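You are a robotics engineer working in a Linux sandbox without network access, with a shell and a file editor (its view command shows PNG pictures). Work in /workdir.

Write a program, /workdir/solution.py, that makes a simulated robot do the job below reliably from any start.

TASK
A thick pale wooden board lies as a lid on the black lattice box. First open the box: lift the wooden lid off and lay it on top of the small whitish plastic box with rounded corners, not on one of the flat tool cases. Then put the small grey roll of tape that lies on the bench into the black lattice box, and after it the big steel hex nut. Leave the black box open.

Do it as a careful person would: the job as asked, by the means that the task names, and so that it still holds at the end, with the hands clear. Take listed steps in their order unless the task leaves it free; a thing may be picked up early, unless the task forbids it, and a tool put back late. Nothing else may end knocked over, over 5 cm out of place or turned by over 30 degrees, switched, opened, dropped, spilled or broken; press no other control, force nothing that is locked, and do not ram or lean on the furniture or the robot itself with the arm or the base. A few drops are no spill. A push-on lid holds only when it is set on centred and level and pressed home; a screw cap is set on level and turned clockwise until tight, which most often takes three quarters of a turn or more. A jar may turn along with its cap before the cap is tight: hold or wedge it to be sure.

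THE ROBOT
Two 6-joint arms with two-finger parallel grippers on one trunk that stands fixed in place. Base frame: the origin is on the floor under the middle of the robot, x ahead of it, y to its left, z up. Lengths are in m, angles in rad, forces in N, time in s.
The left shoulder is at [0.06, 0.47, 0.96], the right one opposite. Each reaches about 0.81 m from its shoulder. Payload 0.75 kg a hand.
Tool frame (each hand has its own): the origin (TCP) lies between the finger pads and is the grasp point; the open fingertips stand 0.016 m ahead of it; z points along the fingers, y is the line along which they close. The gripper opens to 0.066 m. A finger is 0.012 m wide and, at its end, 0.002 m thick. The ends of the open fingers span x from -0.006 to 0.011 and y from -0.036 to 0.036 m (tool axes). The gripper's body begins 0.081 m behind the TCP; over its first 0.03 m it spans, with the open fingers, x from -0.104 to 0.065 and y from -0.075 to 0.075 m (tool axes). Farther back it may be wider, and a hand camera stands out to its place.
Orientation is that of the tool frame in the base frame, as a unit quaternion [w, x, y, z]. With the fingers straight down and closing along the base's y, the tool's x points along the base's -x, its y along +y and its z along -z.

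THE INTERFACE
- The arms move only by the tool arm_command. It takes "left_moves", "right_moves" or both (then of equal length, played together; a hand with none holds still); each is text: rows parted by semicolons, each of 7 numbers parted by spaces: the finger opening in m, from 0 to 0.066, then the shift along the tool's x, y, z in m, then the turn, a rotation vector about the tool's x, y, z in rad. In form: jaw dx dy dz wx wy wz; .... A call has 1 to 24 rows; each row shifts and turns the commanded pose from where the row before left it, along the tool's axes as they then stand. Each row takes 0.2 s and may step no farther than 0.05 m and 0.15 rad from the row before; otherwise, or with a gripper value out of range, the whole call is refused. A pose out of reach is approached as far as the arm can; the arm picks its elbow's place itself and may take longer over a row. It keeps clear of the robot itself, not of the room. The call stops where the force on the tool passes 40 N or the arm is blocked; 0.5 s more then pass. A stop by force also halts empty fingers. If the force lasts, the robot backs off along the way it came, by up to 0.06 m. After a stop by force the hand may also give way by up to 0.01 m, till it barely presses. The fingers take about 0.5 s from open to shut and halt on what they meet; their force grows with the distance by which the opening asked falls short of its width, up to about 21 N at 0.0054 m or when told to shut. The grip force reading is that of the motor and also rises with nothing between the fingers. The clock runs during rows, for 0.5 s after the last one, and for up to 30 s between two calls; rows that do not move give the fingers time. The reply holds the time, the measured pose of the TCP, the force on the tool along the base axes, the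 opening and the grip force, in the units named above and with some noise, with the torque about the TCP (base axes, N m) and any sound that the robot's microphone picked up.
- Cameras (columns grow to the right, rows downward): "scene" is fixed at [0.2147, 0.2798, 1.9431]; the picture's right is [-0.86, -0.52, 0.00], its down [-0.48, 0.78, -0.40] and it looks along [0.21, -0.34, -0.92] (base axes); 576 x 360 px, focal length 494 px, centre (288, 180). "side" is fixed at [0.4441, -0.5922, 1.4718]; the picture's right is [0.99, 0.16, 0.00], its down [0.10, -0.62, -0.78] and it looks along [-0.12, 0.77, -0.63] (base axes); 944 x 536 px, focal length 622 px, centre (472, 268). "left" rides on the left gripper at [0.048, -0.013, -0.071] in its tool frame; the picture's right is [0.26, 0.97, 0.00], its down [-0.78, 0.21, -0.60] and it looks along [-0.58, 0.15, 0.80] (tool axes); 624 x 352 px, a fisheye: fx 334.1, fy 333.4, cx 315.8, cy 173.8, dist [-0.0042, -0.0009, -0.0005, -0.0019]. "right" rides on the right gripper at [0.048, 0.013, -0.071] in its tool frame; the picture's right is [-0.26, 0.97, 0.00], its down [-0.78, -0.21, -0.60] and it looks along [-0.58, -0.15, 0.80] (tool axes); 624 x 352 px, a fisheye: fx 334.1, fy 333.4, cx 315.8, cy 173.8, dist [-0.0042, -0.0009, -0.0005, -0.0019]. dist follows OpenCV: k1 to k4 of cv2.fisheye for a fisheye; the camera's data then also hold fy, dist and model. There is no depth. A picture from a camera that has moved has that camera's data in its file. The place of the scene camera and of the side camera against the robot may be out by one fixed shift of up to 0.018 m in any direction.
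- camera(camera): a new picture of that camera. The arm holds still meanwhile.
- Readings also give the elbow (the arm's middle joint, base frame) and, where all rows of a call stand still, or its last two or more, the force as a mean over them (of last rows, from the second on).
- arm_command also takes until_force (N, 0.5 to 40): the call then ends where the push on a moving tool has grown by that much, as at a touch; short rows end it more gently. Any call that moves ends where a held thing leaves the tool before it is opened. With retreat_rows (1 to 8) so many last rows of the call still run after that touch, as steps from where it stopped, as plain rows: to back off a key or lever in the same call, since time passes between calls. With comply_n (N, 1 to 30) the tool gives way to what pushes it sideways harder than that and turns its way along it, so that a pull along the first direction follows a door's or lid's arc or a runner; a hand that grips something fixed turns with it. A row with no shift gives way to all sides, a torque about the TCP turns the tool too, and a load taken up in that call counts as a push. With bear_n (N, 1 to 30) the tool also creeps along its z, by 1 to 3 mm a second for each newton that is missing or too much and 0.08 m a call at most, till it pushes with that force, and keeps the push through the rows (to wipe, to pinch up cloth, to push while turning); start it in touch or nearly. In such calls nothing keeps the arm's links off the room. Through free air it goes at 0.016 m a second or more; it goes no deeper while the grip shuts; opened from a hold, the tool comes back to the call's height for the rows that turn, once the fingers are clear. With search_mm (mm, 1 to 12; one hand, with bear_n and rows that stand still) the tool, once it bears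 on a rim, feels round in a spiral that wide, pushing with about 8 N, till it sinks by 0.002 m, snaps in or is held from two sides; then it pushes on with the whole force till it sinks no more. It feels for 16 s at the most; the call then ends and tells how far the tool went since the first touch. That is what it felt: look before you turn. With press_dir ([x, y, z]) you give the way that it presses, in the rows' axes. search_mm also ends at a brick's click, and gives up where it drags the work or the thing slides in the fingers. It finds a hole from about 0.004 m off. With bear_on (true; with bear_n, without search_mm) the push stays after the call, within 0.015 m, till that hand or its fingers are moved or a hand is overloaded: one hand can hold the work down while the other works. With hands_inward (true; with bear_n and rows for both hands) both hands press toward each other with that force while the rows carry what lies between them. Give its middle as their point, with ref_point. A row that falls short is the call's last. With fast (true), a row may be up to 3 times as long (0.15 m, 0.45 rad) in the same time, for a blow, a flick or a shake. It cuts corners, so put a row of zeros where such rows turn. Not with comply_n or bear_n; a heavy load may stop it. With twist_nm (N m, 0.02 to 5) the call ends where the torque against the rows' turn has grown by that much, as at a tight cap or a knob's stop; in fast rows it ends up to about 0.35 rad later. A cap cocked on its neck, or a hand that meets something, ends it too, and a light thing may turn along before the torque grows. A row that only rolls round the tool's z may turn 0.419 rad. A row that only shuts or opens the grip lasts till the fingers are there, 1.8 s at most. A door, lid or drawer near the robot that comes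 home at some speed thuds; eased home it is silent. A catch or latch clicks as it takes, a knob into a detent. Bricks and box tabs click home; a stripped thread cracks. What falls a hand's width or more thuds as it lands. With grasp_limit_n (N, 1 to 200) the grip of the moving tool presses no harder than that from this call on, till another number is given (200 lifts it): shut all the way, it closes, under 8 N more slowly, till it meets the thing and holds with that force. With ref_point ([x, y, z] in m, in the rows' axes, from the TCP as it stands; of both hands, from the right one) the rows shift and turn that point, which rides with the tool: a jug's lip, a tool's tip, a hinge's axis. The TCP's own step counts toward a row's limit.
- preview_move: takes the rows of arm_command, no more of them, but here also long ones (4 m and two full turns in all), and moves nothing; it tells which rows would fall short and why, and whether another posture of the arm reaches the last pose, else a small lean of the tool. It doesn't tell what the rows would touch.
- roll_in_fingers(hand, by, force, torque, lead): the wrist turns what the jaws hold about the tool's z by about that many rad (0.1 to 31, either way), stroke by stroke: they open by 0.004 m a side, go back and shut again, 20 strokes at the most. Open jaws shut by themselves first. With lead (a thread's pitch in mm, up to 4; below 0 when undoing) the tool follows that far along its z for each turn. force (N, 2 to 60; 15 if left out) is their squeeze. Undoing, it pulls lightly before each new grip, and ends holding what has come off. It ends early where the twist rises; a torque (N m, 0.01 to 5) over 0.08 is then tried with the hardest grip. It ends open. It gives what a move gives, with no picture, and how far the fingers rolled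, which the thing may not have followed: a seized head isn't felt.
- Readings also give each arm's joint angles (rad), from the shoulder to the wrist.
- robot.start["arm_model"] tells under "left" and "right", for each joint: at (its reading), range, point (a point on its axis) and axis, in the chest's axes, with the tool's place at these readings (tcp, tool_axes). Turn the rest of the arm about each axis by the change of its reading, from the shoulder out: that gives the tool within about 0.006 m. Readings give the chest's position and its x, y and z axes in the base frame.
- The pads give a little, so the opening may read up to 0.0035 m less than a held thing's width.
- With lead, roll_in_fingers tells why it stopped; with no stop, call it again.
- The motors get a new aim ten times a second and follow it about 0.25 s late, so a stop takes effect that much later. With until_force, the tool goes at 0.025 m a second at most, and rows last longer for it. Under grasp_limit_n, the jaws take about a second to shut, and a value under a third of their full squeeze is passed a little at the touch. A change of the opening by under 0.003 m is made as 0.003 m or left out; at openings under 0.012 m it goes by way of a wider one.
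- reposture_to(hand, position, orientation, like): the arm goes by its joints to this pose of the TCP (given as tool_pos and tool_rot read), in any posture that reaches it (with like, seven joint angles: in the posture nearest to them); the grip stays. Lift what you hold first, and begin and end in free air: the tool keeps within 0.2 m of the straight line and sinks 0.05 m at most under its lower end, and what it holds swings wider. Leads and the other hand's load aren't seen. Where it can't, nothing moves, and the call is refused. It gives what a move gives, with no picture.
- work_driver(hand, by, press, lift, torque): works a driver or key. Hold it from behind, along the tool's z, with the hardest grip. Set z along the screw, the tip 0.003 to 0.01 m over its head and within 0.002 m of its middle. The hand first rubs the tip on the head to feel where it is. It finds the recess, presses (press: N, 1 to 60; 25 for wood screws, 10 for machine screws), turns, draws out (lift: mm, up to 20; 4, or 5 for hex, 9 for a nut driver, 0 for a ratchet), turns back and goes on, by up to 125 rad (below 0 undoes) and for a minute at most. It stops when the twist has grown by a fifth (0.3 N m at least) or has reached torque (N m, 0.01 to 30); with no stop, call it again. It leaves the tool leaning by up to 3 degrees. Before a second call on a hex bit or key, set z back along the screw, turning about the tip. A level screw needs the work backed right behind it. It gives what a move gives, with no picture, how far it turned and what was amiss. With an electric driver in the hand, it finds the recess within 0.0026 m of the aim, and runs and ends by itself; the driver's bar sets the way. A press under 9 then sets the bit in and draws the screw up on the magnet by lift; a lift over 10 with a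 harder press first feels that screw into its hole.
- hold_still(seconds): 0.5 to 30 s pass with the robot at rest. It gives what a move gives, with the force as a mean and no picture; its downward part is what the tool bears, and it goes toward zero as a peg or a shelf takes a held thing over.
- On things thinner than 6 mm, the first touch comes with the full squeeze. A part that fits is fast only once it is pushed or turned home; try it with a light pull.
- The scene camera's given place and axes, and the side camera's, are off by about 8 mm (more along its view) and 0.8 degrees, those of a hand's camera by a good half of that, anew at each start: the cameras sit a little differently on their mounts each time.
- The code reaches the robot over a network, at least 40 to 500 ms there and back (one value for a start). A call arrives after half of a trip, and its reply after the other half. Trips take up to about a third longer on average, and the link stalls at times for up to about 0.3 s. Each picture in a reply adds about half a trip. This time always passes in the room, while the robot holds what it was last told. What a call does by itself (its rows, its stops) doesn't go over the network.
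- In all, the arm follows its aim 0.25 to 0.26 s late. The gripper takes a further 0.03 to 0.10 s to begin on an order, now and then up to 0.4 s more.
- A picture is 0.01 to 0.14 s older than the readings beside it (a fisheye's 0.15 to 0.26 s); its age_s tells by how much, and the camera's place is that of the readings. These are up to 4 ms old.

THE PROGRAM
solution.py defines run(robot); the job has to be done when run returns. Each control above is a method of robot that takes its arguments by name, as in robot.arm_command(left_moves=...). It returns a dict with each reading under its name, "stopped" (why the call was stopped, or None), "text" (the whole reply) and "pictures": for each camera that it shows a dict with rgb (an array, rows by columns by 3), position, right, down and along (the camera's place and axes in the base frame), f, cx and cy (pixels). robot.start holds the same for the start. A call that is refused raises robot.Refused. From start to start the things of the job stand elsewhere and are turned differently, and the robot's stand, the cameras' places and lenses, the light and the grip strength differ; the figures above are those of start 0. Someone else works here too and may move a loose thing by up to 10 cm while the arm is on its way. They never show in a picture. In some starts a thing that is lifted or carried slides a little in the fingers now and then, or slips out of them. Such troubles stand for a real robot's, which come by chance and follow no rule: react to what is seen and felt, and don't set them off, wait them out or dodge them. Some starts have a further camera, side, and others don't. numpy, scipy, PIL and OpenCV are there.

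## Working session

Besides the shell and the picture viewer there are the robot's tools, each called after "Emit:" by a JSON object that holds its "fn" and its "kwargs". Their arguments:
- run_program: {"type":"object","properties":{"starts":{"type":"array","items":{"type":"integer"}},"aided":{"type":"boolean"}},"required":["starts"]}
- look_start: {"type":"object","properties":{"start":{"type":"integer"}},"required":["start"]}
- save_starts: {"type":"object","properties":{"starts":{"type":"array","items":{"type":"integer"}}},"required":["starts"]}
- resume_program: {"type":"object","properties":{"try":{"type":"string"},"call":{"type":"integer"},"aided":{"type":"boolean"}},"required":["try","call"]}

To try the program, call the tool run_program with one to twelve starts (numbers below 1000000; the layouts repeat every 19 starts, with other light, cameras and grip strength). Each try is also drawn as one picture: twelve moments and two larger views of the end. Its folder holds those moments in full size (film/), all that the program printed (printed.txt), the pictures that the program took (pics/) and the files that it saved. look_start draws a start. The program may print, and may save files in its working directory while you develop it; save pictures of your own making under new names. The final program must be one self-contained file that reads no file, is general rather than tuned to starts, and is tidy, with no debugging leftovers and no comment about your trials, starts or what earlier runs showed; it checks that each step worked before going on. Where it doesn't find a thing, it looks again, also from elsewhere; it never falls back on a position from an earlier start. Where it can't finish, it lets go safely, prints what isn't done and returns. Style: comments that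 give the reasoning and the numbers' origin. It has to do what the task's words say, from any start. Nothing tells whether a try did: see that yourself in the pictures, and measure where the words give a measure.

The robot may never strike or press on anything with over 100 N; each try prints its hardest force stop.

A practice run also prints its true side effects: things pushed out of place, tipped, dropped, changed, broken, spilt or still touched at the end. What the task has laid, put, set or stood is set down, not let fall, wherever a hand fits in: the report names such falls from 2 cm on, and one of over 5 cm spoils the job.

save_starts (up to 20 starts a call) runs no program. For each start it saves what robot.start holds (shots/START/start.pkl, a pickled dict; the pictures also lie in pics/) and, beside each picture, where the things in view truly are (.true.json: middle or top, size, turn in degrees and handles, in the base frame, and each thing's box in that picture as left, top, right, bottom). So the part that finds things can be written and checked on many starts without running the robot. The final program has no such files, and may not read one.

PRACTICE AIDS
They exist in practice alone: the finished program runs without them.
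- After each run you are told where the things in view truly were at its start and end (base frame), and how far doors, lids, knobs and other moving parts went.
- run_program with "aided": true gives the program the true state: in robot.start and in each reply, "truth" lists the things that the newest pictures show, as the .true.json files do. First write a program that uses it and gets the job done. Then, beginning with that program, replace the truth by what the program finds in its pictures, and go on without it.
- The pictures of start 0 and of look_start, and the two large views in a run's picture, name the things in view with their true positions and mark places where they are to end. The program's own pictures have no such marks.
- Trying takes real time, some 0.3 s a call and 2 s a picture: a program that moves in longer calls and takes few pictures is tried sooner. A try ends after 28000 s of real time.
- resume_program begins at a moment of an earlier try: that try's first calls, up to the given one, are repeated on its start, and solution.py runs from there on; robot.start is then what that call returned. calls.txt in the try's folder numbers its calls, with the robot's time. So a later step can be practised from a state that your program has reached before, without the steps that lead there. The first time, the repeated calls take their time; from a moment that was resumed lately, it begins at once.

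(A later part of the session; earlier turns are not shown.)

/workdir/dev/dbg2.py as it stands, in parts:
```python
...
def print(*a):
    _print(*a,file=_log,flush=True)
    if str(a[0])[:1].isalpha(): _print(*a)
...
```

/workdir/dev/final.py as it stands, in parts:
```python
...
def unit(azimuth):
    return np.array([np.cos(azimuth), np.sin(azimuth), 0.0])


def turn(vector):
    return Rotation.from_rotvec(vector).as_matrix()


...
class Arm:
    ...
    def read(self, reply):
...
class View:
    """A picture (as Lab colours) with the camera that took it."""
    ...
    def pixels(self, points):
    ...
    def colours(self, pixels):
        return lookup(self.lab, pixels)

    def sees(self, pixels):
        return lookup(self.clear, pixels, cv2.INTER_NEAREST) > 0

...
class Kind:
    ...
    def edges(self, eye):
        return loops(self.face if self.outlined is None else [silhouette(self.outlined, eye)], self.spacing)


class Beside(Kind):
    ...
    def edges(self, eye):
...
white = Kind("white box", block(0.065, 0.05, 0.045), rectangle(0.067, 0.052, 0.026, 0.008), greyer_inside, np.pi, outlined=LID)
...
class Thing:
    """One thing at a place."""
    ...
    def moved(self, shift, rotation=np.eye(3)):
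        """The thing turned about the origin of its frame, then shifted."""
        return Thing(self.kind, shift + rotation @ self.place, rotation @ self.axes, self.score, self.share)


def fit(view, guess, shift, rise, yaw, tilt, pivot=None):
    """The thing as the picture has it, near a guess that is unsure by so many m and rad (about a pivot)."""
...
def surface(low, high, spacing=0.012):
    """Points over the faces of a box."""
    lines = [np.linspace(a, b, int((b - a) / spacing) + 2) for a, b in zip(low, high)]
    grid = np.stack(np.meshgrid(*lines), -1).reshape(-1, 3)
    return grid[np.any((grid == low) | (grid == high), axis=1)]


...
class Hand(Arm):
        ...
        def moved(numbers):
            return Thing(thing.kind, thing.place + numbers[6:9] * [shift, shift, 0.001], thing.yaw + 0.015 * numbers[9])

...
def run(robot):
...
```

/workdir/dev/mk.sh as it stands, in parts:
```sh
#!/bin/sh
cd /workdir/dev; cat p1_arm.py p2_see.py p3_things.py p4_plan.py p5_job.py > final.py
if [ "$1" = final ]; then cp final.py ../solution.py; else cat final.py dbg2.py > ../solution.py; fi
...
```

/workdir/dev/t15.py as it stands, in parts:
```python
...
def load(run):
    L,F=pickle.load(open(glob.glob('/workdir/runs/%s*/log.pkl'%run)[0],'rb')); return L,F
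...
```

```bash
cd /workdir/dev; sed -n 1,290p p5_job.py
```

```text
# ---------------------------------------------------------------- the job

# Poses (TCP, axes) out of the scene camera's way, and poses from which a hand overlooks the bench.
PARK = {"left": (np.array([0.24, 0.56, 1.14]), tool_axes(0.46, 0)),
        "right": (np.array([0.2, -0.52, 1.14]), tool_axes(-0.35, 0))}
LOOKOUT = {"left": (np.array([0.24, 0.2, 1.12]), tool_axes(-0.75, 0)),
           "right": (np.array([0.24, -0.25, 1.14]), tool_axes(0.7, 0))}
AREA = (0.2, -0.38), (0.72, 0.38)       # the part of the bench that the hands can work on
HEIGHT = {board: BENCH + 0.11, basket: BENCH + 0.045, white: BENCH + 0.045, tape: BENCH + 0.0175, nut: BENCH + 0.0065}
SURE = {board: 0.6, basket: 0.5, white: 0.52, tape: 0.5, nut: 0.45}    # least score of a true find
CLOSE = 0.42    # the same from close by, where bench, floor and lattice score 0.3 or so
WIDTH = {board: (0.034, 0.046), tape: (0.004, 0.016), nut: (0.02, 0.033)}     # openings of a good grip
# The lid is slid this far along the box: 0.048 m of it then overhang, and its middle is 0.022 m inside.
SLIDE = 0.078
CORNER_HOLD = Thing(board, PAD + [0, 0, 0.058], pinch_axes(np.pi / 4, 0).T)     # the lid as it is mostly gripped
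TRAVEL = 1.01   # height of the TCP from which fingers and load clear the lid, whose top is at 0.94


def around(thing, distance):
    """Two corners of the bench's part that lies within a distance of the thing."""
    return thing.place[:2] - distance, thing.place[:2] + distance


def bearing(place):
    """Azimuth of a place from the left shoulder."""
    return np.arctan2(*(place - SHOULDER["left"])[1::-1])


class Trouble(Exception):
    """A step that could not be done."""


class Hand(Arm):
    """An arm with the camera on its gripper."""

    def __init__(self, robot, side):
        super().__init__(robot, side)
        self.mount, self.firsts = None, []      # the camera's place in tool axes, and the pictures that tell it
        self.view(robot.start)
        # The offsets turn the hand by 2 to 6 degrees, yet leave its TCP within some millimetres
        # while it points down at the bench. That gives their covariance before any is measured.
        self.measured_at = inverse(side, SHOULDER[side] * [1, 0.4, 1] + [0.35, 0, 0], tool_axes(0, 0))[0]
        slopes = np.array([forward(side, self.measured_at + change)[0] - forward(side, self.measured_at)[0]
                           for change in 0.001 * np.eye(6)]) / 0.001
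        self.doubt = np.linalg.inv(np.diag(np.radians([2, 1.2, 1.5, 3.5, 2.5, 2.5])**-2) + slopes @ slopes.T / 0.004**2)

    def view(self, reply):
        """The hand's picture with the fingers marked in it. Wide open, they show where the camera sits."""
        view = View(reply["pictures"][self.side])
        given = (view.eye - self.reading[0]) @ self.reading[1]
        view.eye, view.axes = self.place + self.axes @ given, view.axes @ self.reading[1] @ self.axes.T
        if len(self.firsts) < 2 and (self.mount is None or self.opening > OPEN - 0.002):
            self.firsts.append(view.lab)
            self.mount = given - self.finger_shift(view)
        view.eye = self.place + self.axes @ self.mount
        for sign in (1, -1):
            view.cover(self.place + finger_corners(self.opening, sign) @ self.axes.T)
        return view

    def finger_shift(self, view):
        """How far the fingers seem off their place in tool axes: about 0.004 m, and twice that along the view."""
        both, steps = copy.copy(view), view.axes * [[0.004], [0.004], [0.008]]
        # The fingers stay put from picture to picture, so they stand out in the brighter of the two.
        both.lab = np.max(self.firsts, axis=0)
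        matches = [match_edges(both, lambda eye: finger_edges(self.opening),
                               lambda numbers: (self.place + numbers[:3] @ steps, turn(0.014 * numbers[3:]) @ self.axes),
                               guess, finger_inside) for guess in guesses(6)]
        return max(matches, key=lambda match: match[2])[0][:3] @ steps @ self.axes

    def look(self):
        return self.view(self.robot.camera(camera=self.side))

    def to(self, place, axes, step=0.02, within=0.003):
        """Come to rest at a pose in free air; False if the arm was stopped."""
        return self.move((place, axes), step=step) and self.settle(within)

    def close_in(self, place, axes):
        """The last centimetres to a grip; False if a finger is held up, which must not be taken for sag."""
        sag = self.sag
        if self.move((place, axes), step=0.009) and np.linalg.norm(self.place - place) < 0.008:
            return self.settle(0.003, 2)
        self.sag = sag
        return False

    def loaded(self):
        return self.jaw == 0 and self.opening > 0.003

    def holds(self, kind):
        return self.loaded() and WIDTH[kind][0] < self.opening < WIDTH[kind][1]

    def measure(self, view, thing, shift, sure, kind=None):
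        """A large thing, known to within shift m, as the hand's picture has it; None if it is not there.

        The thing stands level at a known height, so the same fit tells how the hand is truly turned
        and how high it is. That refines the joints' offsets, as in a Kalman filter.
        """
        kind = kind or thing.kind
        # The joints' play turns over between postures, by about a degree.
        play = 0.003 + 0.014 * min(np.abs(self.q - self.measured_at).max(), 1)
        root = np.linalg.cholesky(self.doubt + play**2 * np.eye(6))
        believed = forward(self.side, self.q)

        def moved(numbers):
            return Thing(thing.kind, thing.place + numbers[6:9] * [shift, shift, 0.001], thing.yaw + 0.015 * numbers[9])

        def place(numbers):
            true, there = forward(self.side, self.q + root @ numbers[:6]), moved(numbers)
            back = believed[1] @ true[1].T
            return believed[0] + back @ (there.place - true[0]), back @ there.axes

        matches = [match_edges(view, kind.edges, place, guess, kind.contrast) for guess in guesses(10)]
        numbers, covariance, score, share = max(matches, key=lambda m: (m[2] - 0.3) * m[3] - 0.002 * m[0] @ m[0])
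        if score < sure or share < 0.15:
            self.doubt = self.doubt + 0.02**2 * np.eye(6)
            return None
        self.doubt, self.measured_at = root @ covariance[:6, :6] @ root.T, self.q
        self.correct(root @ numbers[:6])
        return moved(numbers)

    def hide_in(self, view):
        """Mark what the arm hides in another camera's picture. Its links are about 0.07 m thick."""
        joints = (SHOULDER[self.side], self.reply[self.side + "_elbow"], self.place - HAND * self.axes[:, 2])
        for start, end in zip(joints, joints[1:]):
            view.cover(np.r_[start + block(0.035, 0.035, 0.035), end + block(0.035, 0.035, 0.035)])
        for part in (GRIPPER, fingers(self.opening)):
            view.cover(self.place + part @ self.axes.T)

    def rise(self, height=1.06, step=0.03):
        if self.goal[0][2] < height:
            self.move(leaned(self.side, np.r_[self.goal[0][:2], height], self.goal[1]), step=step)

    def park(self):
        for _ in range(3):
            if np.linalg.norm(self.place - PARK[self.side][0]) < 0.04:
                break
            self.rise(1.1)
            self.jaw = 0 if self.loaded() else OPEN
            self.move(PARK[self.side])

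    def let_go(self):
        """Lower whatever is in the fingers till something takes it over, open, and draw back."""
        if self.loaded():
            self.take_over()
            while (self.goal[0][2] > BENCH and self.place[2] < self.goal[0][2] + 0.012
                   and self.move((self.goal[0] - 0.02 * UP, self.goal[1]), step=0.008, free=False)):
                pass
            self.grip(min(self.opening + 0.024, OPEN))
            self.move((self.place - 0.07 * self.axes[:, 2], self.axes), step=0.01)

    def hold_on(self, lid):
        """The lid's pose in the axes of this hand, with both of them taken as level and equally high."""
        flat = Thing(board, (lid.place - self.place) * [1, 1, 0], lid.yaw)
        return flat.moved(0, pinch_axes(heading(self.axes), 0).T)


class Job:
    def __init__(self, robot):
        self.robot = robot
        self.left, self.right = Hand(robot, "left"), Hand(robot, "right")
        self.scene_error = np.zeros(3)      # how far off the scene camera places things, as a hand sees them
        self.known = {}                     # where each thing was last seen
        self.refuted = []                   # finds that a hand came to and did not see
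        self.stowed = {}                    # what lies in the black box
        self.give = 0.004                   # how far the fingers give way, unread, as they push the lid
        self.deeper = {tape: 0, nut: 0}     # how much deeper to reach, after fingers that shut on nothing
        self.doubted = None                 # where the black box stood when a hand failed to see it

    # ------------------------------------------------------------ finding things

    def scene(self):
        view = View(self.robot.camera(camera="scene")["pictures"]["scene"])
        view.eye = view.eye - self.scene_error
        return view

    def overview(self):
        self.left.park()
        self.right.park()
        return self.scene()

    def spot(self, view, kind, hiding=(), expected=None, area=AREA):
        """The thing if this picture shows it, outside the known things that may hide a part of it."""
        clear = view.clear.copy()
        for other in hiding:
            if other in self.known:
                view.cover(self.known[other].corners())
        found = [at_height(view, thing, HEIGHT[kind]) for thing in locate(view, kind, HEIGHT[kind], *area, expected)]
        for thing in found:
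            thing.score -= unlikeness(view, thing) + 0.15 * sum(thing.is_at(other) for other in self.refuted)
            # A small thing that the lid now half hides is believed where it was seen before.
            thing.score += 0.12 * (kind in (tape, nut) and kind in self.known and thing.is_at(self.known[kind]))
        view.clear = clear
        best = max(found, key=lambda thing: thing.score)
        if best.score < SURE[kind]:
            return None
        self.known[kind] = best
        return best

    def find(self, view, kind, *hints):
        """The thing from this picture, or else from the hands' lookouts and a new overview."""
        thing = self.spot(view, kind, *hints)
        for hand in (self.right, self.left):
            if thing is None:
                hand.move(LOOKOUT[hand.side])
                thing = self.spot(hand.look(), kind, *hints)
                hand.park()
        thing = thing or self.spot(self.overview(), kind, *hints)
        if thing is None:
            raise Trouble("the %s is not to be seen" % kind.name)
        return thing

    # ------------------------------------------------------------ the lid

    def open_box(self):
        """Lay the lid on the white box. Each round takes a new overview and does what that shows to be next."""
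        for _ in range(12):
            view = self.overview()
            lid = self.find(view, board)
            if self.is_laid(view, lid):
                return
            # The lid hides most of the box, and lies across it.
            box = self.find(view, basket, [board], self.known.get(basket)
                            or Thing(basket, lid.place - 0.065 * UP, lid.yaw + np.pi / 2), around(lid, 0.11))
            if np.any(np.abs(box.local(lid.place))[:2] > basket.half[:2]):
                raise Trouble("the lid lies neither on the black box nor on the white one")
            for kind in (tape, nut):
                self.spot(view, kind, [board, basket])
            # The lid is slid toward the left shoulder.
            along = box.axes[:, 0] * np.sign(box.axes[:, 0] @ (SHOULDER["left"] - box.place))
            if not self.scene_error.any():
                self.align_scene(lid)
            elif (lid.place - box.place) @ along < SLIDE - 0.006:
                self.slide_lid(lid, box, along)
            else:
                self.carry_lid(lid, box, self.find(view, white, [board, basket]))
        raise Trouble("the lid did not come to lie on the white box")

    def is_laid(self, view, lid):
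        """Whether the lid lies where the white box stood, and looks as large as it would up there."""
        if white not in self.known or np.any(np.abs(self.known[white].local(lid.place)[:2]) > white.half[:2]):
            return False
        laid, fallen = (fit(view, at_height(view, lid, height), 0.005, 0.008, 0.05, 0.01).score
                        for height in (HEIGHT[board], BENCH + board.half[2]))
        return laid > max(fallen, 0.6)

    def look_at_lid(self, lid, unsure):
        """The lid, known to within so many m, as the left hand sees it from above; None if it is not there."""
        hand = self.left
        azimuth = bearing(lid.place)
        if hand.move(leaned("left", lid.place + 0.15 * UP - 0.1 * unit(azimuth), tool_axes(azimuth, 0.09))):
            return hand.measure(hand.look(), lid, unsure, 0.55)
        return None

    def align_scene(self, lid):
        """Learn how far off the scene camera is, from where the hand sees the lid, if nobody moved that."""
        seen = self.look_at_lid(lid, 0.014)
        again = seen and self.spot(self.overview(), board)
        if again and again.is_at(lid, 0.004):
            self.scene_error = (lid.place - seen.place) * [1, 1, 0]
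            self.known = {kind: thing.moved(-self.scene_error) for kind, thing in self.known.items()}

    def slide_lid(self, lid, box, along):
        """The lid is too wide to grip from above, so it is slid out till a finger fits under its end."""
        hand, seen = self.left, self.look_at_lid(lid, 0.004)
        if seen is None:
            return
        way = plan_push(Thing(board, seen.place, box.yaw + np.pi / 2), along)
        if way is None:
            raise Trouble("the lid's rear edge is out of reach")
        travels = np.array([travel for travel, _, _ in way])

        def pose(travel):
            return way[np.abs(travels - travel).argmin()][1:]

        place, axes = pose(-0.011)
        if hand.move((place - 0.06 * axes[:, 2], axes), step=0.03) and hand.to(place, axes, 0.015, 0.004):
            hand.sense[2], done = 0, -0.011
            missing = (box.place - lid.place) @ along + SLIDE
            # The soft arm trails its command. Its readings tell where the fingers have got to,
            # less what they give way unseen; the next overview has the last word.
            goal, step = seen.place @ along - board.half[1] + missing + self.give, missing - done
            for _ in range(3):
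                poses = [pose(done + u * step) for u in eased(int(step / 0.005) + 2)]
                done += step
                pushed = hand.follow([inverse("left", *p)[0] for p in poses], poses[-1], 0.01, False)
                tips = hand.place + np.r_[finger(OPEN, 1, 61), finger(OPEN, -1, 61)] @ hand.axes.T
                tips = tips[tips[:, 2] < seen.place[2] + board.half[2]]
                step = min(goal - (tips @ along).max(), 0.012) if pushed and len(tips) else 0
                if step < 0.002:
```

```bash
cd /workdir/dev; sed -n 291,560p p5_job.py
```

```text
                    break
            # Should this push prove too short, the fingers give way more than was thought.
            self.give = min(self.give + 0.006 * pushed, 0.016)
            place, axes = hand.goal[0] - 0.015 * along, hand.goal[1]
        hand.move((place, axes), leaned("left", place + 0.05 * UP, axes), step=0.012, free=False)

    def carry_lid(self, lid, box, stand):
        """Take the lid by its overhang and lay it on the white box. The next overview tells if it lies there."""
        hand = self.left
        smalls = [self.known.get(tape), self.known.get(nut)]
        laying = plan_laying(CORNER_HOLD, stand, box, smalls)
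        plan = laying and plan_pinch(lid, box, [stand, *smalls], heading(laying[1]))
        if plan is None:
            raise Trouble("the lid's overhang or the white box is out of reach")
        hold = self.pinch_lid(lid, *plan)
        if hold is None:
            return
        unloaded = hand.sag.copy()
        place, axes = hand.goal
        hand.move((place + 0.07 * UP, pinch_axes(heading(axes), 0.04)), step=0.012)
        hand.settle(0.008, 1)
        # Stations short of the laying pose and above it; at each, the cameras check lid and white box.
        stations = approach = [(0.15, 0.075), (0.06, 0.075), (0.015, 0.06), (0, 0.04)]
        planned, error = None, np.zeros(3)
        for _ in range(12):
            if not hand.holds(board):
                print("The lid has left the fingers.")
                return hand.let_go()
            error, stand = self.watch_lid(hold, error, stand)
            if planned is None or np.linalg.norm(stand.place - planned.place) > 0.006:
                laying, planned = plan_laying(hold, stand, box, smalls), stand
                if laying is None:
                    raise Trouble("the white box is out of reach")
            place, axes = laying[0] + error, laying[1]
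            if not stations and np.linalg.norm((place - hand.place)[:2]) < 0.006:
                return self.lay_lid(place[2], axes, unloaded)
            (back, over), *stations = stations or approach[-1:]
            outward = unit(inverse("left", place, axes)[0][0])
            hand.reach_out(place + over * UP - back * outward, pinch_axes(heading(axes), 0.04))
        raise Trouble("the lid could not be brought over the white box")

    def watch_lid(self, hold, error, stand):
        """How far the carried lid is off the place that the arm reads for it, and where the white box is.

        The scene camera sees both the lid and the white box, so its own error drops out.
        """
        hand = self.left
        carried = hold.moved(hand.place, hand.axes)
        view = self.scene()
        hand.hide_in(view)
        # The lid may sag in the fingers by up to 10 degrees.
        seen = fit(view, carried.moved(-error), 0.008, 0.002, 0.05, 0.06, hand.place - error)
        if seen.score > 0.55:
            error = (carried.place - seen.place) * [1, 1, 0]
        view.cover((seen if seen.score > 0.55 else carried.moved(-error)).corners())
        return error, self.spot(view, white, [basket], stand, around(stand, 0.12)) or stand

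    def lay_lid(self, height, axes, unloaded):
        """Let the lid down and hand its weight over before the fingers open, or the arm would spring up."""
        hand = self.left
        hand.lower(height, axes)
        hand.sag = unloaded
        hand.move(hand.goal, step=0.01, free=False)
        # That has pressed the lid down; with the shoulder set to rise, the opened hand stays where it is.
        hand.sense[1:3] = -1, 0
        hand.move(hand.goal, step=0.01, free=False)
        hand.grip(0.05)
        hand.grip(OPEN)
        # The fingers have 0.013 m of room on either side of the lid. The shoulder's friction makes the
        # hand sink as it draws back, which would tip the lid, so what it sinks is made good step by step.
        place, raised = np.r_[hand.goal[0][:2], height + 0.002], 0
        for back in (0.002, 0.007, 0.014, 0.03, 0.075):
            hand.move((place - back * axes[:, 2] + raised * UP, axes), step=0.012, free=False)
            raised += short(hand.place[2], place[2] - back * axes[2, 2])

    def pinch_lid(self, lid, place, axes, step):
        """Grip the lid's overhang. Returns the lid's pose in tool axes, or None.

        The open fingers have only 0.013 m of room over and under the lid, so the hand's camera
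        leads them in: from above, from beside the lid, and once more when they are round it.
        """
        hand, seen = self.left, lid
        # The camera looks sideways of the fingers; for the first picture it is turned toward the lid.
        facing = min((pinch_axes(heading(axes) + aside, 0.28) for aside in (0.4, 0.3, 0.2, 0.1, 0)),
                     key=lambda tried: beyond(tried, place - step + 0.06 * UP, place - step + 0.11 * UP))
        if not hand.move((place - step + 0.11 * UP, facing)):
            return None
        for offset, turned, unsure in ((0.06 * UP - step, facing, 0.007), (-step, axes, 0.004), (-0.25 * step, axes, 0.003)):
            if not hand.to(place + seen.place - lid.place + offset, turned, 0.012):
                break
            seen = hand.measure(hand.look(), seen, unsure, 0.36, board_side)
            if seen is None:
                break
        else:
            if hand.close_in(place + seen.place - lid.place, axes):
                hold = hand.hold_on(seen)
                hand.grip(0)
                if hand.holds(board):
                    return hold
                hand.grip(OPEN)
        hand.move((np.r_[(place - step)[:2], hand.goal[0][2]], axes), step=0.01, free=False)
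        return None

    # ------------------------------------------------------------ the tape and the nut

    def stow(self, kind):
        """Put the tape or the nut into the black box. Each round begins with a new overview."""
        hand, grip = self.left, None
        for _ in range(8):
            view = self.overview()
            box = self.find(view, basket, [board], self.known[basket], around(self.known[basket], 0.15))
            if not hand.holds(kind):
                hand.let_go()
                if kind is tape:
                    self.spot(view, nut, [board, basket])
                thing = self.spot(view, kind, [board, basket])
                if thing is None and self.look_into(box, kind):
                    return
                grip = self.pick(view, thing or self.find(self.overview(), kind, [board, basket]))
            if grip and self.set_in(box, *grip) and self.look_into(box, kind):
                return
        raise Trouble("the %s did not come to lie in the black box" % kind.name)

    def look_into(self, box, kind):
        """Whether the left hand, from above either end of the black box, sees the thing on its floor."""
        hand = self.left
        azimuth = bearing(box.place)
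        hand.rise(TRAVEL)
        hand.jaw = OPEN
        for end in (0, 0.05, -0.05):
            # The camera looks outward, about 0.07 m past the fingertips at this height.
            place = box.place + end * box.axes[:, 0] - 0.07 * unit(azimuth) + 0.15 * UP
            hand.move(leaned("left", place, tool_axes(azimuth, 0)))
            view = hand.look()
            for other in self.stowed.values():
                view.cover(other.corners())
            for thing in locate(view, kind, HEIGHT[kind] + FLOOR, *around(box, 0.1)):
                if (thing.score - unlikeness(view, thing) > CLOSE
                        and np.all(np.abs(box.local(thing.place)[:2]) < basket.half[:2])):
                    self.stowed[kind] = at_height(view, thing, HEIGHT[kind] + FLOOR)
                    self.known.pop(kind, None)
                    return True
        return False

    def pick(self, overview, thing):
        """Grip and lift the thing; gives its pose in the hand, the hand's axes and opening, or None."""
        hand, kind = self.left, thing.kind
        others = [other for other in self.known.values() if other.kind is not kind]

        def cluttered(points):
            # The bench's wood is yellow-red; rags, tools and paper are greyer.
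            return np.mean(overview.colours(overview.pixels(points))[:, 2] < 0.6 * wood)

        wood = np.percentile(face_colours(overview, thing, 2.0)[:, 2], 75)
        plan = plan_grip(thing, solids(*others), cluttered)
        if plan is None:
            raise Trouble("the %s is out of reach" % kind.name)
        place, axes, opening = plan
        high = place - 0.1 * axes[:, 2]
        if not hand.move(leaned("left", np.r_[high[:2], TRAVEL + 0.02], axes)):
            return None
        error = np.zeros(3)
        for back, within in ((0.1, 0.03), (0.04, 0.012)):
            if not hand.to(*leaned("left", place + error - back * axes[:, 2], axes)):
                return None
            middle = thing.place + error
            seen = locate(hand.look(), kind, middle[2], middle[:2] - within, middle[:2] + within)[0]
            if seen.score < CLOSE:
                self.refuted.append(thing)
                hand.move(leaned("left", high + error, axes), step=0.02)
                return None
            error = seen.place - thing.place
            if back == 0.1 and kind is nut:
                thing = Thing(kind, thing.place, seen.yaw)
                place, axes, opening = plan_grip(thing, solids(*others), cluttered) or plan
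            hand.jaw = opening
        error = error + self.deeper[kind] * axes[:, 2]
        # Tips that are held up round the nut stand on the bench; eased off, they can still grip it.
        if (hand.close_in(place + error, axes)
                or kind is nut and hand.move((hand.place + 0.002 * UP, axes), step=0.01, free=False)):
            hand.grip(0)
        hold = thing.moved(-place).moved(np.zeros(3), axes.T)
        if not hand.holds(kind):
            self.deeper[kind] = min(self.deeper[kind] + 0.003 * (hand.opening < 0.003), 0.009)
            hand.grip(opening)
        hand.move(leaned("left", place + error - 0.1 * axes[:, 2], axes), step=0.015)
        return (hold, axes, opening) if hand.holds(kind) else None

    def set_in(self, box, hold, gripped, opening):
        """Stand the held thing in the black box; False if the hand did not get that far."""
        hand, kind = self.left, hold.kind
        plan = plan_setting(hold, gripped, opening, box, solids(self.known[board], *self.stowed.values()))
        if plan is None:
            raise Trouble("the black box is out of reach")
        place, axes = plan
        hand.rise(TRAVEL, 0.02)
        if not (hand.holds(kind) and hand.move(leaned("left", np.r_[place[:2], TRAVEL], axes), step=0.025)
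                and hand.to(*leaned("left", place + 0.11 * UP, axes))):
            return False
        seen = self.check_box(box, hold)
        # The load and the arm may hide too much of the box. Then two overviews that agree will do instead.
        if seen is None and not (self.doubted and self.doubted.is_at(box, 0.005)):
            self.doubted = box
            return False
        place = place + (seen or box).place - box.place
        if not (hand.close_in(*leaned("left", place + 0.025 * UP, axes)) and hand.holds(kind)
                and hand.move((place + 0.001 * UP, axes), step=0.008, free=False)):
            return False
        hand.grip(opening)
        hand.move(leaned("left", place + 0.06 * UP, axes), step=0.015)
        return True

    def check_box(self, box, hold):
        """The black box as the loaded hand above it sees it; None if either camera misses it there."""
        hand, view = self.left, self.scene()
        hand.hide_in(view)
        again = self.spot(view, basket, [board], box, around(box, 0.12))
        if again and not again.is_at(box, 0.01):
            return None
        view = hand.look()
        view.cover(hold.moved(hand.place, hand.axes).corners())
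        # From here the lattice's holes are up to 30 pixels wide; left in, a row of them can pass for the rim.
        view.lab = cv2.morphologyEx(view.lab, cv2.MORPH_OPEN, cv2.getStructuringElement(cv2.MORPH_ELLIPSE, (35, 35)))
        return hand.measure(view, box, 0.006, CLOSE)

    def finish(self):
        view = self.overview()
        if not self.is_laid(view, self.find(view, board)):
            raise Trouble("the lid no longer lies on the white box")

    def give_up(self):
        for way_out in (self.left.let_go, self.left.park, self.right.park):
            try:
                way_out()
            except self.robot.Refused as refusal:
                print("The robot refused:", refusal)


def run(robot):
    job = Job(robot)
    steps = [("lay the lid on the white box", job.open_box),
             ("put the tape into the black box", lambda: job.stow(tape)),
             ("put the nut into the black box", lambda: job.stow(nut)),
             ("see that the lid has stayed on the white box", job.finish)]
    try:
        while steps:
            steps[0][1]()
            steps.pop(0)
        print("Done: the lid lies on the white box, the tape and the nut in the black box.")
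    except (Trouble, robot.Refused) as trouble:
        print("Gave up, as %s. Not done: %s." % (trouble, "; ".join(name for name, _ in steps)))
        job.give_up()
```

```bash
cd /workdir/dev; cat ov.py; cat dbg2.py; cat inj2.py; python ov.py 034_start205 left:watch_lid
```

```text
# overlays: python ov.py run [indices or camera/tag filters]
import pickle,sys,cv2,numpy as np,glob
L,F=pickle.load(open(glob.glob('/workdir/runs/%s*/log.pkl'%sys.argv[1])[0],'rb')); ims=[]; sel=sys.argv[2:]
for i,(n,kw,r) in enumerate(L):
    if n!='camera' or (sel and not(str(i) in sel or kw['camera'] in sel or kw['tag'] in sel or kw['camera']+':'+kw['tag'] in sel)): continue
    im=r['pictures'][kw['camera']]['rgb'][...,::-1].copy(); txt='%d %s'%(i,kw['tag'])
    for f in F:
        if f[0]!=i: continue
        txt+=' %.2f'%f[2]
        for p,s in zip(f[3],f[4]): cv2.circle(im,tuple(np.clip(np.round(p*16),-1e6,1e6).astype(int)),10,(0,255,0) if s else (255,0,255),-1,cv2.LINE_AA,4)
    cv2.putText(im,txt,(4,16),0,.5,(0,0,0),3); cv2.putText(im,txt,(4,16),0,.5,(0,255,255),1); ims.append(cv2.copyMakeBorder(im,0,360-im.shape[0],0,624-im.shape[1],0))
c=min(3,len(ims)); ims+=[ims[0]*0]*(-len(ims)%c)
cv2.imwrite('/workdir/dev/m1.png',np.vstack([np.hstack(ims[k:k+c]) for k in range(0,len(ims),c)]))

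import pickle,sys
np.set_printoptions(precision=4,suppress=True,linewidth=220)
_print=print
def print(*a):
    _print(*a,file=_log,flush=True)
    if str(a[0])[:1].isalpha(): _print(*a)
class Rec:
    def __init__(s,robot):
        s.r=robot; s.start=robot.start; s.Refused=robot.Refused; s.log=[('start',{},robot.start)]; s.fits=[]; s.T={}
    def __getattr__(s,n):
        def f(**kw):
            try: r=getattr(s.r,n)(**kw)
            except s.Refused as x: print('  EXTRA refused',n,x); raise
            s.log.append((n,dict(kw,tag=_who()),r))
            for t in r.get('truth') or []: s.T[t['name']]=t
            if n=='camera':
                r['pictures'][kw['camera']]['index']=len(s.log)-1
                print('  [%d] %s %s'%(len(s.log)-1,kw['camera'],_who()),*['%s %s/%.0f/%d'%(k,np.round(np.array(s.T[v]['centre'])*1000).astype(int),s.T[v]['yaw'],s.T[v]['tilt']) for k,v in _N.items() if v in s.T and s.T[v]!=_last.get(v) and (v not in _last or any(s.T[v][q]!=_last[v][q] for q in('centre','yaw','tilt')))]); _last.update(s.T)
            else:
                for k in r:
                    if k not in s.start and k not in('truth','taken') and 'joints allow' not in k and 'mean force' not in k and 'stops so far' not in k: print('  EXTRA',k,str(r[k])[:150])
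            return r
        return f
_N={'board':'shelf board','black box':'plastic basket','white box':'screw assortment box','tape':'tape roll','nut':'hex nut'}; _last={}
def _who():
    f=sys._getframe(1)
    while f:
        if isinstance(f.f_locals.get('self'),Job) and f.f_code.co_name not in('scene','overview','spot'): return f.f_code.co_name
        f=f.f_back
    return ''
def _tell(view,t,what,kind=None):
    tr=_R.T.get(_N[t.kind.name]); e=''
    if tr: e='true err %s yaw %.0f'%(np.round((t.place-tr['centre'])*1000).astype(int),np.degrees((t.yaw-np.radians(tr['yaw'])-(t.kind is nut)*np.pi/6+t.kind.period/2)%(t.kind.period or 1e-9)-t.kind.period/2))
    print('      %s %s %s yaw %.0f tilt %.0f score %.2f share %.2f'%(what,t.kind.name,np.round(t.place*1000).astype(int),np.degrees(t.yaw),np.degrees(np.arccos(min(t.axes[2,2],1))),t.score,t.share),e)
    k=kind or t.kind; pts=t.place+k.edges((view.eye-t.place)@t.axes)[0]@t.axes.T; px=view.pixels(pts)
    _R.fits.append((view.picture.get('index'),t.kind.name,t.score,px,view.sees(px),view.eye,np.packbits(view.clear),t.place,t.axes))
_fit,_locate,_move,_grip,_run=fit,locate,Arm.follow,Arm.grip,run
def fit(view,guess,*a):
    t=_fit(view,guess,*a)
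    if sys._getframe(1).f_code.co_name!='locate': _tell(view,t,'fit %s'%np.round((t.place-guess.place)*1000).astype(int))
    return t
_me,_measure,_lastfit=match_edges,Hand.measure,[]
def match_edges(*a):
    m=_me(*a); _lastfit.append((m,a)); return m
def _ms(h,view,thing,shift,sure,kind=None):
    p=h.place; _lastfit.clear(); t=_measure(h,view,thing,shift,sure,kind); (n,_,sc,sh),a=max(_lastfit,key=lambda x:(x[0][2]-.3)*x[0][3]-.002*x[0][0]@x[0][0]); q=h.q; h.q=h.q-(h.offset-_ms.o.get(h.side,0)); _ms.o[h.side]=h.offset
    _tell(view,Thing(thing.kind,*a[2](n),sc,sh),'measure |n|%.1f %s off %s step %s as'%(np.linalg.norm(n),t and np.round((t.place-thing.place)*1000).astype(int)[:2],np.degrees(h.offset).round(1),np.round((h.place-p)*1000).astype(int)),kind); h.q=q; return t
_ms.o={}; Hand.measure=_ms
def locate(view,*a,**k):
    r=_locate(view,*a,**k); o=[t for t in r if np.linalg.norm(t.place[:2]-r[0].place[:2])>.02][:1]
    _tell(view,r[0],'locate(next %.2f)'%(o[0].score if o else 0)); return r
def _m(a,*st,**k):
    ok=_move(a,*st,**k); r=a.reply
    print('%6.1f %-9s'%(r['clock'],_who()[:9]),a.side[0],np.round(a.place*1000).astype(int),'err',np.round((a.place-a.goal[0])*1000).astype(int),'rot %.1f'%np.degrees(np.linalg.norm(turn_of(a.axes@a.goal[1].T))),'F',np.round(r[a.side+'_wrist_force']).astype(int),'jaw',a.opening,'q2 %.2f'%a.q[2]); return ok
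def _g(a,jaw,**k):
    ok=_grip(a,jaw,**k); print('%6.1f grip'%a.reply['clock'],jaw,np.round(a.place*1000).astype(int),'opening',a.opening,'force',a.reply[a.side+'_grip_force']); return ok
Arm.follow,Arm.grip=_m,_g
_rp=Arm.reposture
def _r(a,*p):
    ok=_rp(a,*p); print('%6.1f reposture'%a.reply['clock'],'err',np.round((a.place-p[0])*1000).astype(int),'q',a.q.round(2),a.reply['stopped']); return ok
Arm.reposture=_r
def run(robot):
    global _R,_log
    _log=open('log.txt','w'); _last.clear(); _ms.o.clear()
    _R=Rec(robot)
    try: _run(_R)
    finally: pickle.dump((_R.log,_R.fits),open('log.pkl','wb'))

_wl=Job.watch_lid
def watch_lid(s,hold,error,stand):
    e,t=_wl(s,hold,error,stand); v=s.left.look(); v.cover(hold.moved(s.left.place,s.left.axes).corners()); _tell(v,t.moved(e),'expected'); return e,t
Job.watch_lid=watch_lidTraceback (most recent call last):
  File "/workdir/dev/ov.py", line 12, in <module>
    c=min(3,len(ims)); ims+=[ims[0]*0]*(-len(ims)%c)
                             ~~~^^^
IndexError: list index out of range
```

View /workdir/dev/m1.png

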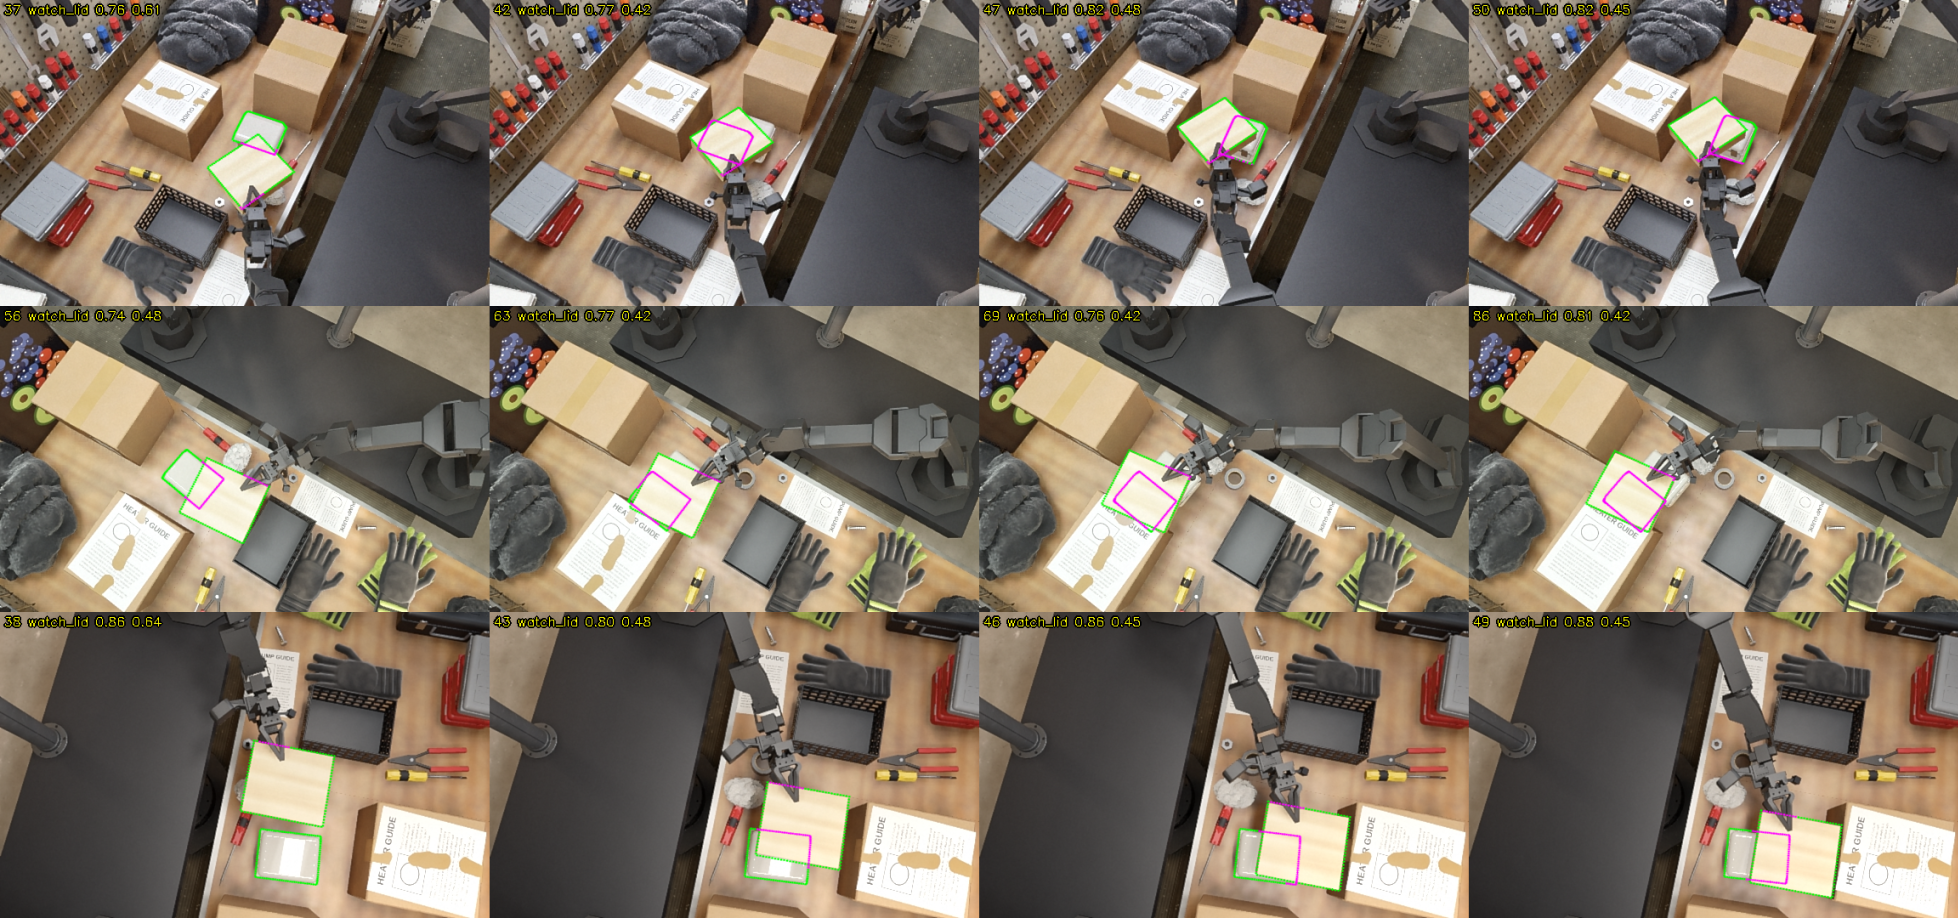

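```bash
cd /workdir/dev; python - <<'E'
import cv2,numpy as np,subprocess
ims=[]
for s in (205,208,125,130):
    subprocess.run(['python','ov.py','034_start%d'%s,'left:carry_lid'])
    im=cv2.imread('m1.png'); h,w=360,624
    tiles=[im[i:i+h,j:j+w] for i in range(0,im.shape[0],h) for j in range(0,im.shape[1],w)]
    ims.append(np.hstack([tiles[k] for k in (0,1,3,4)]))
cv2.imwrite('m2.png',cv2.resize(np.vstack(ims),None,fx=.8,fy=.8,interpolation=cv2.INTER_AREA))
E
```

```text
(no output)
```

View /workdir/dev/m2.png

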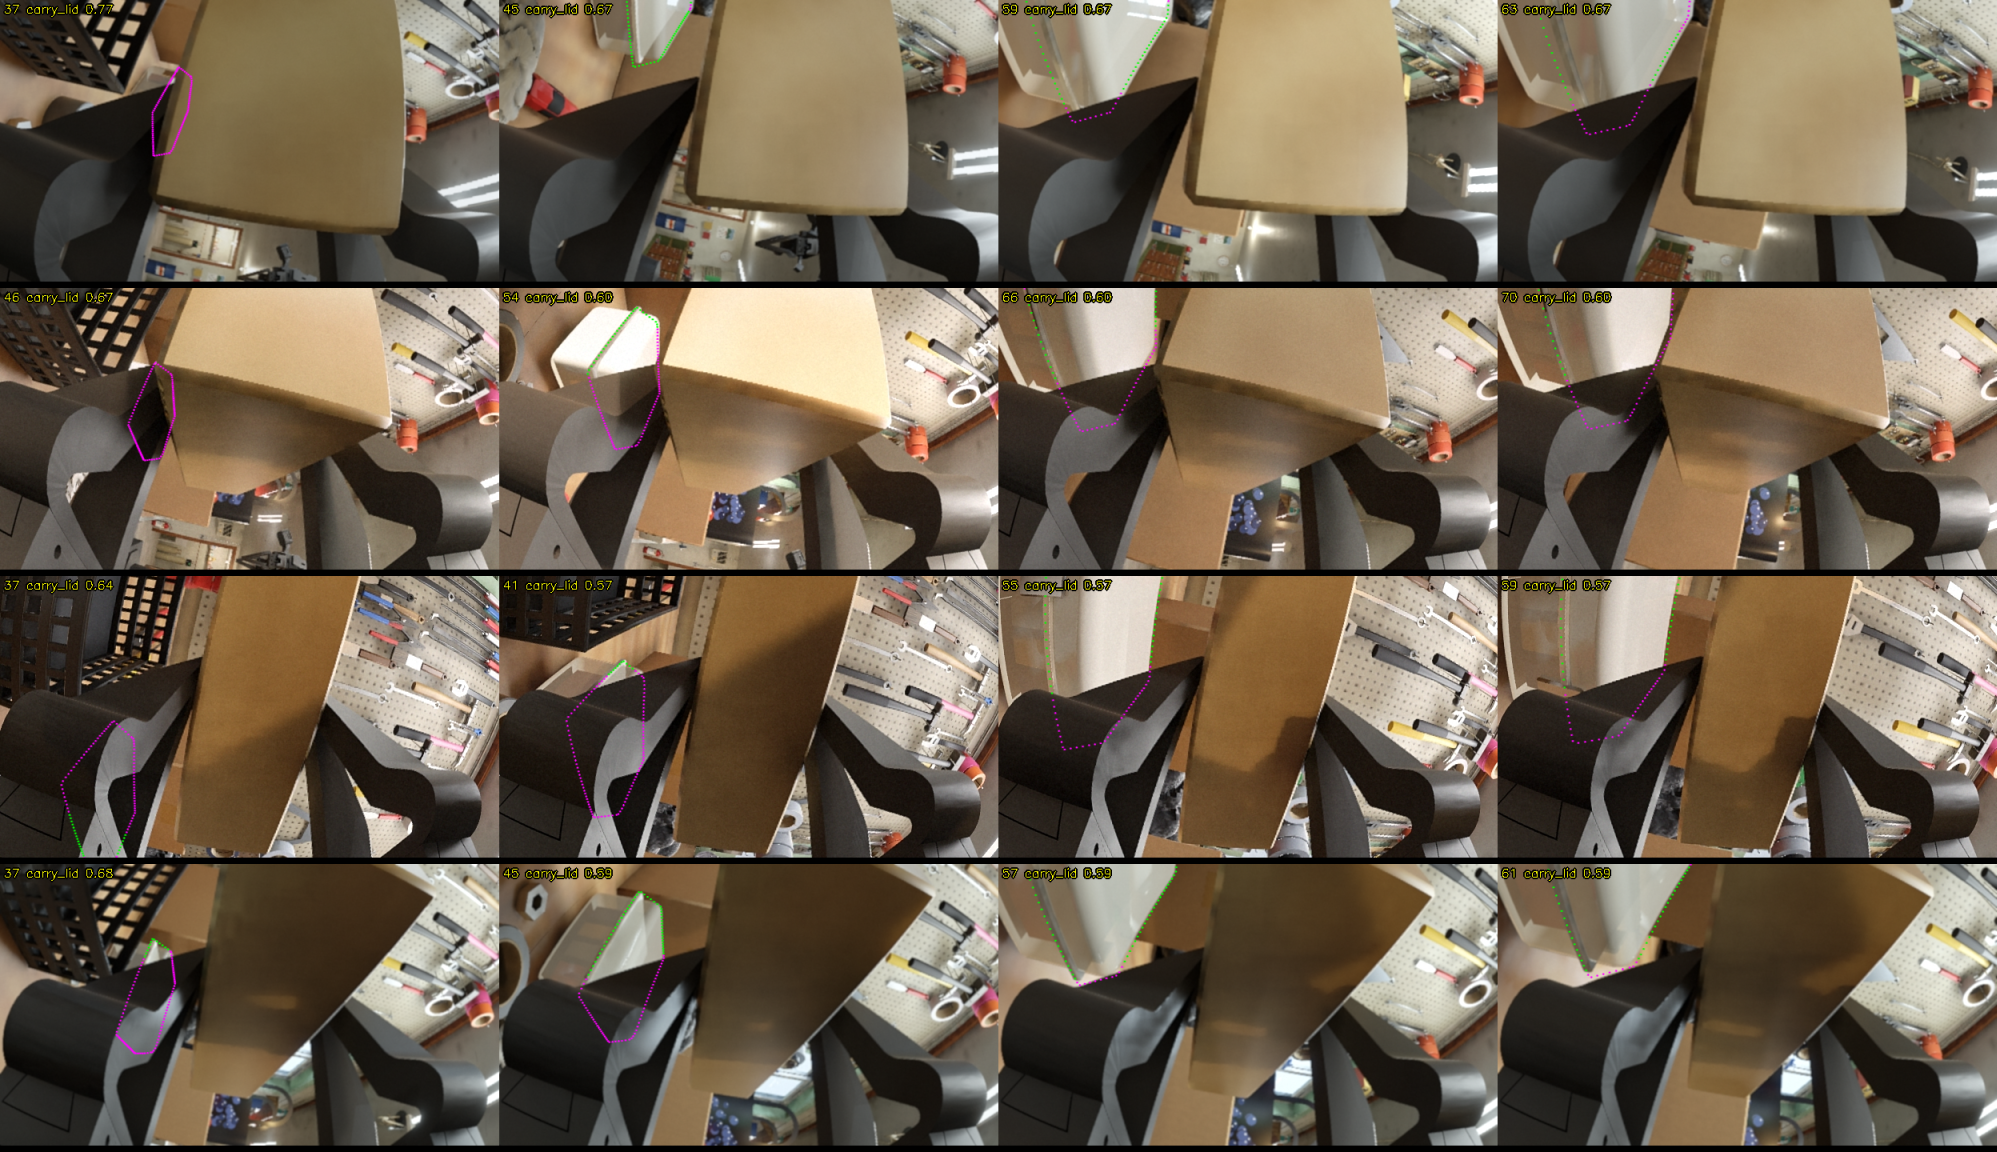

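```bash
cd /workdir/dev; cat > t30.py <<'E'
import pickle,glob,sys,numpy as np,cv2
exec(open('final.py').read())
np.set_printoptions(precision=2,suppress=True,linewidth=200)
for d in sorted(glob.glob('/workdir/runs/%s_start*'%sys.argv[1])):
    L,F=pickle.load(open(d+'/log.pkl','rb'))
    for f in F:
        if f[1]!='white box' or L[f[0]][1].get('camera')!='left' or L[f[0]][1]['tag']!='carry_lid': continue
        if f[4].mean()<.1: continue
        r=L[f[0]][2]; v=View(r['pictures']['left']); v.eye=f[5]; v.clear=np.unpackbits(f[6])[:v.clear.size].reshape(v.clear.shape)
        # recover the axes from the logged pixels
        t=Thing(white,f[7],f[8]); pts=t.place+white.edges((v.eye-t.place)@t.axes)[0]@t.axes.T
        from scipy.optimize import least_squares
        A=v.axes.copy()
        def res(w):
            v.axes=A@turn(w); return (v.pixels(pts)-f[3]).ravel()
        res(least_squares(res,np.zeros(3)).x)
        def grey(t):
            p=t.place+surface(np.array([-.055,-.04,.02]),np.array([.055,.04,.04]),.008)@t.axes.T
            px=v.pixels(p); px=px[v.sees(px)]
            if len(px)<10: return np.nan
            c=v.colours(px); return np.percentile(np.hypot(c[:,1],c[:,2])/c[:,0]*100,80)
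        g=fit(v,t,.006,.004,.04,.02)
        out=[]
        for dist in (.035,.07):
            for a in np.arange(6)*np.pi/3:
                tt=t.moved(dist*unit(a)); h=fit(v,tt,.006,.004,.04,.02); out.append('%2.0f/%2.0f'%(h.score*100,grey(tt)))
        print(d[-3:],f[0],'%.2f sh %.2f grey %2.0f'%(g.score,g.share,grey(t)),np.round((g.place-t.place)*1000).astype(int),'|',' '.join(out))
E
python t30.py 034
```

```text
125 37 0.17 sh 0.20 grey  2 [-2  0 -1] | 20/ 2 20/nan 18/34 13/44 16/30 17/ 2  0/nan 44/nan 11/47 36/46 51/ 2 18/38
125 41 0.71 sh 0.11 grey nan [1 2 0] | 68/nan 25/56 31/48 19/ 2 20/ 2  0/nan 26/80 42/51 28/45 12/44 15/ 2  0/nan
125 49 0.60 sh 0.51 grey  9 [2 1 1] | 43/ 9 54/13 55/25 32/25 47/12 54/ 8 24/70 27/42 51/30 28/49 12/54 25/ 9
125 55 0.75 sh 0.27 grey  9 [ 2  0 -1] | 50/12 33/ 9 58/15 58/30 58/23 73/ 9 16/79 24/11 33/25 11/46 13/40 27/ 9
125 59 0.79 sh 0.26 grey 10 [ 3  0 -1] | 50/12 30/ 9 55/23 55/36 60/25 78/ 9 10/87 22/11 26/26 11/52 24/40 33/ 9
130 37 0.71 sh 0.12 grey nan [ 1 -1  2] | 22/80 26/81 50/27  0/nan  0/nan 72/nan 15/73 28/77 36/26  0/nan  0/nan  0/nan
130 45 0.74 sh 0.44 grey 10 [ 1 -1  1] | 68/63 17/37 29/19 48/11 45/ 9 46/10 23/75 15/70 46/33 46/11  0/nan 48/32
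130 51 0.68 sh 0.47 grey  9 [2 1 1] | 55/ 9 40/ 9 48/23 34/20 34/ 9 42/ 9 25/65 17/ 8 33/30 28/27 14/ 8 34/81
130 57 0.73 sh 0.39 grey 10 [3 1 0] | 60/ 9 57/ 8 69/33 54/29 41/29 67/42 41/10  0/nan 14/39 36/31 11/34 24/81
130 61 0.68 sh 0.36 grey 11 [3 0 0] | 58/10 55/ 9 60/33 60/33 54/34 67/65 48/11  0/nan 22/43 42/33 14/42 19/82
205 45 0.73 sh 0.37 grey 11 [ 5 -2  4] | 45/ 8 46/10 33/16 28/30 44/31 71/11 28/nan  0/nan 43/33 17/53 24/51 40/11
205 53 0.69 sh 0.47 grey 16 [ 5 -3  4] | 53/ 6 36/29 56/34 44/35 66/38 55/ 9  0/nan  0/nan 27/43 13/47 22/52 55/50
205 59 0.72 sh 0.37 grey 16 [ 4 -3  4] | 55/ 6 28/20 71/33 55/28 64/16 68/ 8 22/nan  0/nan 15/34 15/28 24/57 69/49
205 63 0.63 sh 0.17 grey 11 [ 4 -3  3] | 57/ 7 64/26 75/34 49/22 33/10 58/ 9 17/nan  0/nan 13/36 16/18 19/10 57/10
208 54 0.68 sh 0.28 grey  3 [ 4 -1  3] | 48/ 6 30/17 20/ 7 46/ 1  5/ 5 69/ 5 31/79 19/75 50/15 34/nan  0/nan  0/nan
208 60 0.68 sh 0.29 grey  9 [ 0 -3  1] | 52/10 59/ 8 47/24 33/29 50/ 9 57/ 9  6/78 21/ 7 13/38 17/42 28/ 6 19/25
208 66 0.71 sh 0.21 grey 11 [ 2  3 -1] | 45/ 9 51/ 9 80/27 54/46 56/13 46/ 9  7/80 25/ 7 10/50  7/49 27/ 8 31/10
208 70 0.61 sh 0.10 grey 12 [1 0 0] | 46/ 8 48/10 68/28  0/47 61/18 48/ 9 30/ 8 22/ 7  0/52 14/51 19/11 47/ 8
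```

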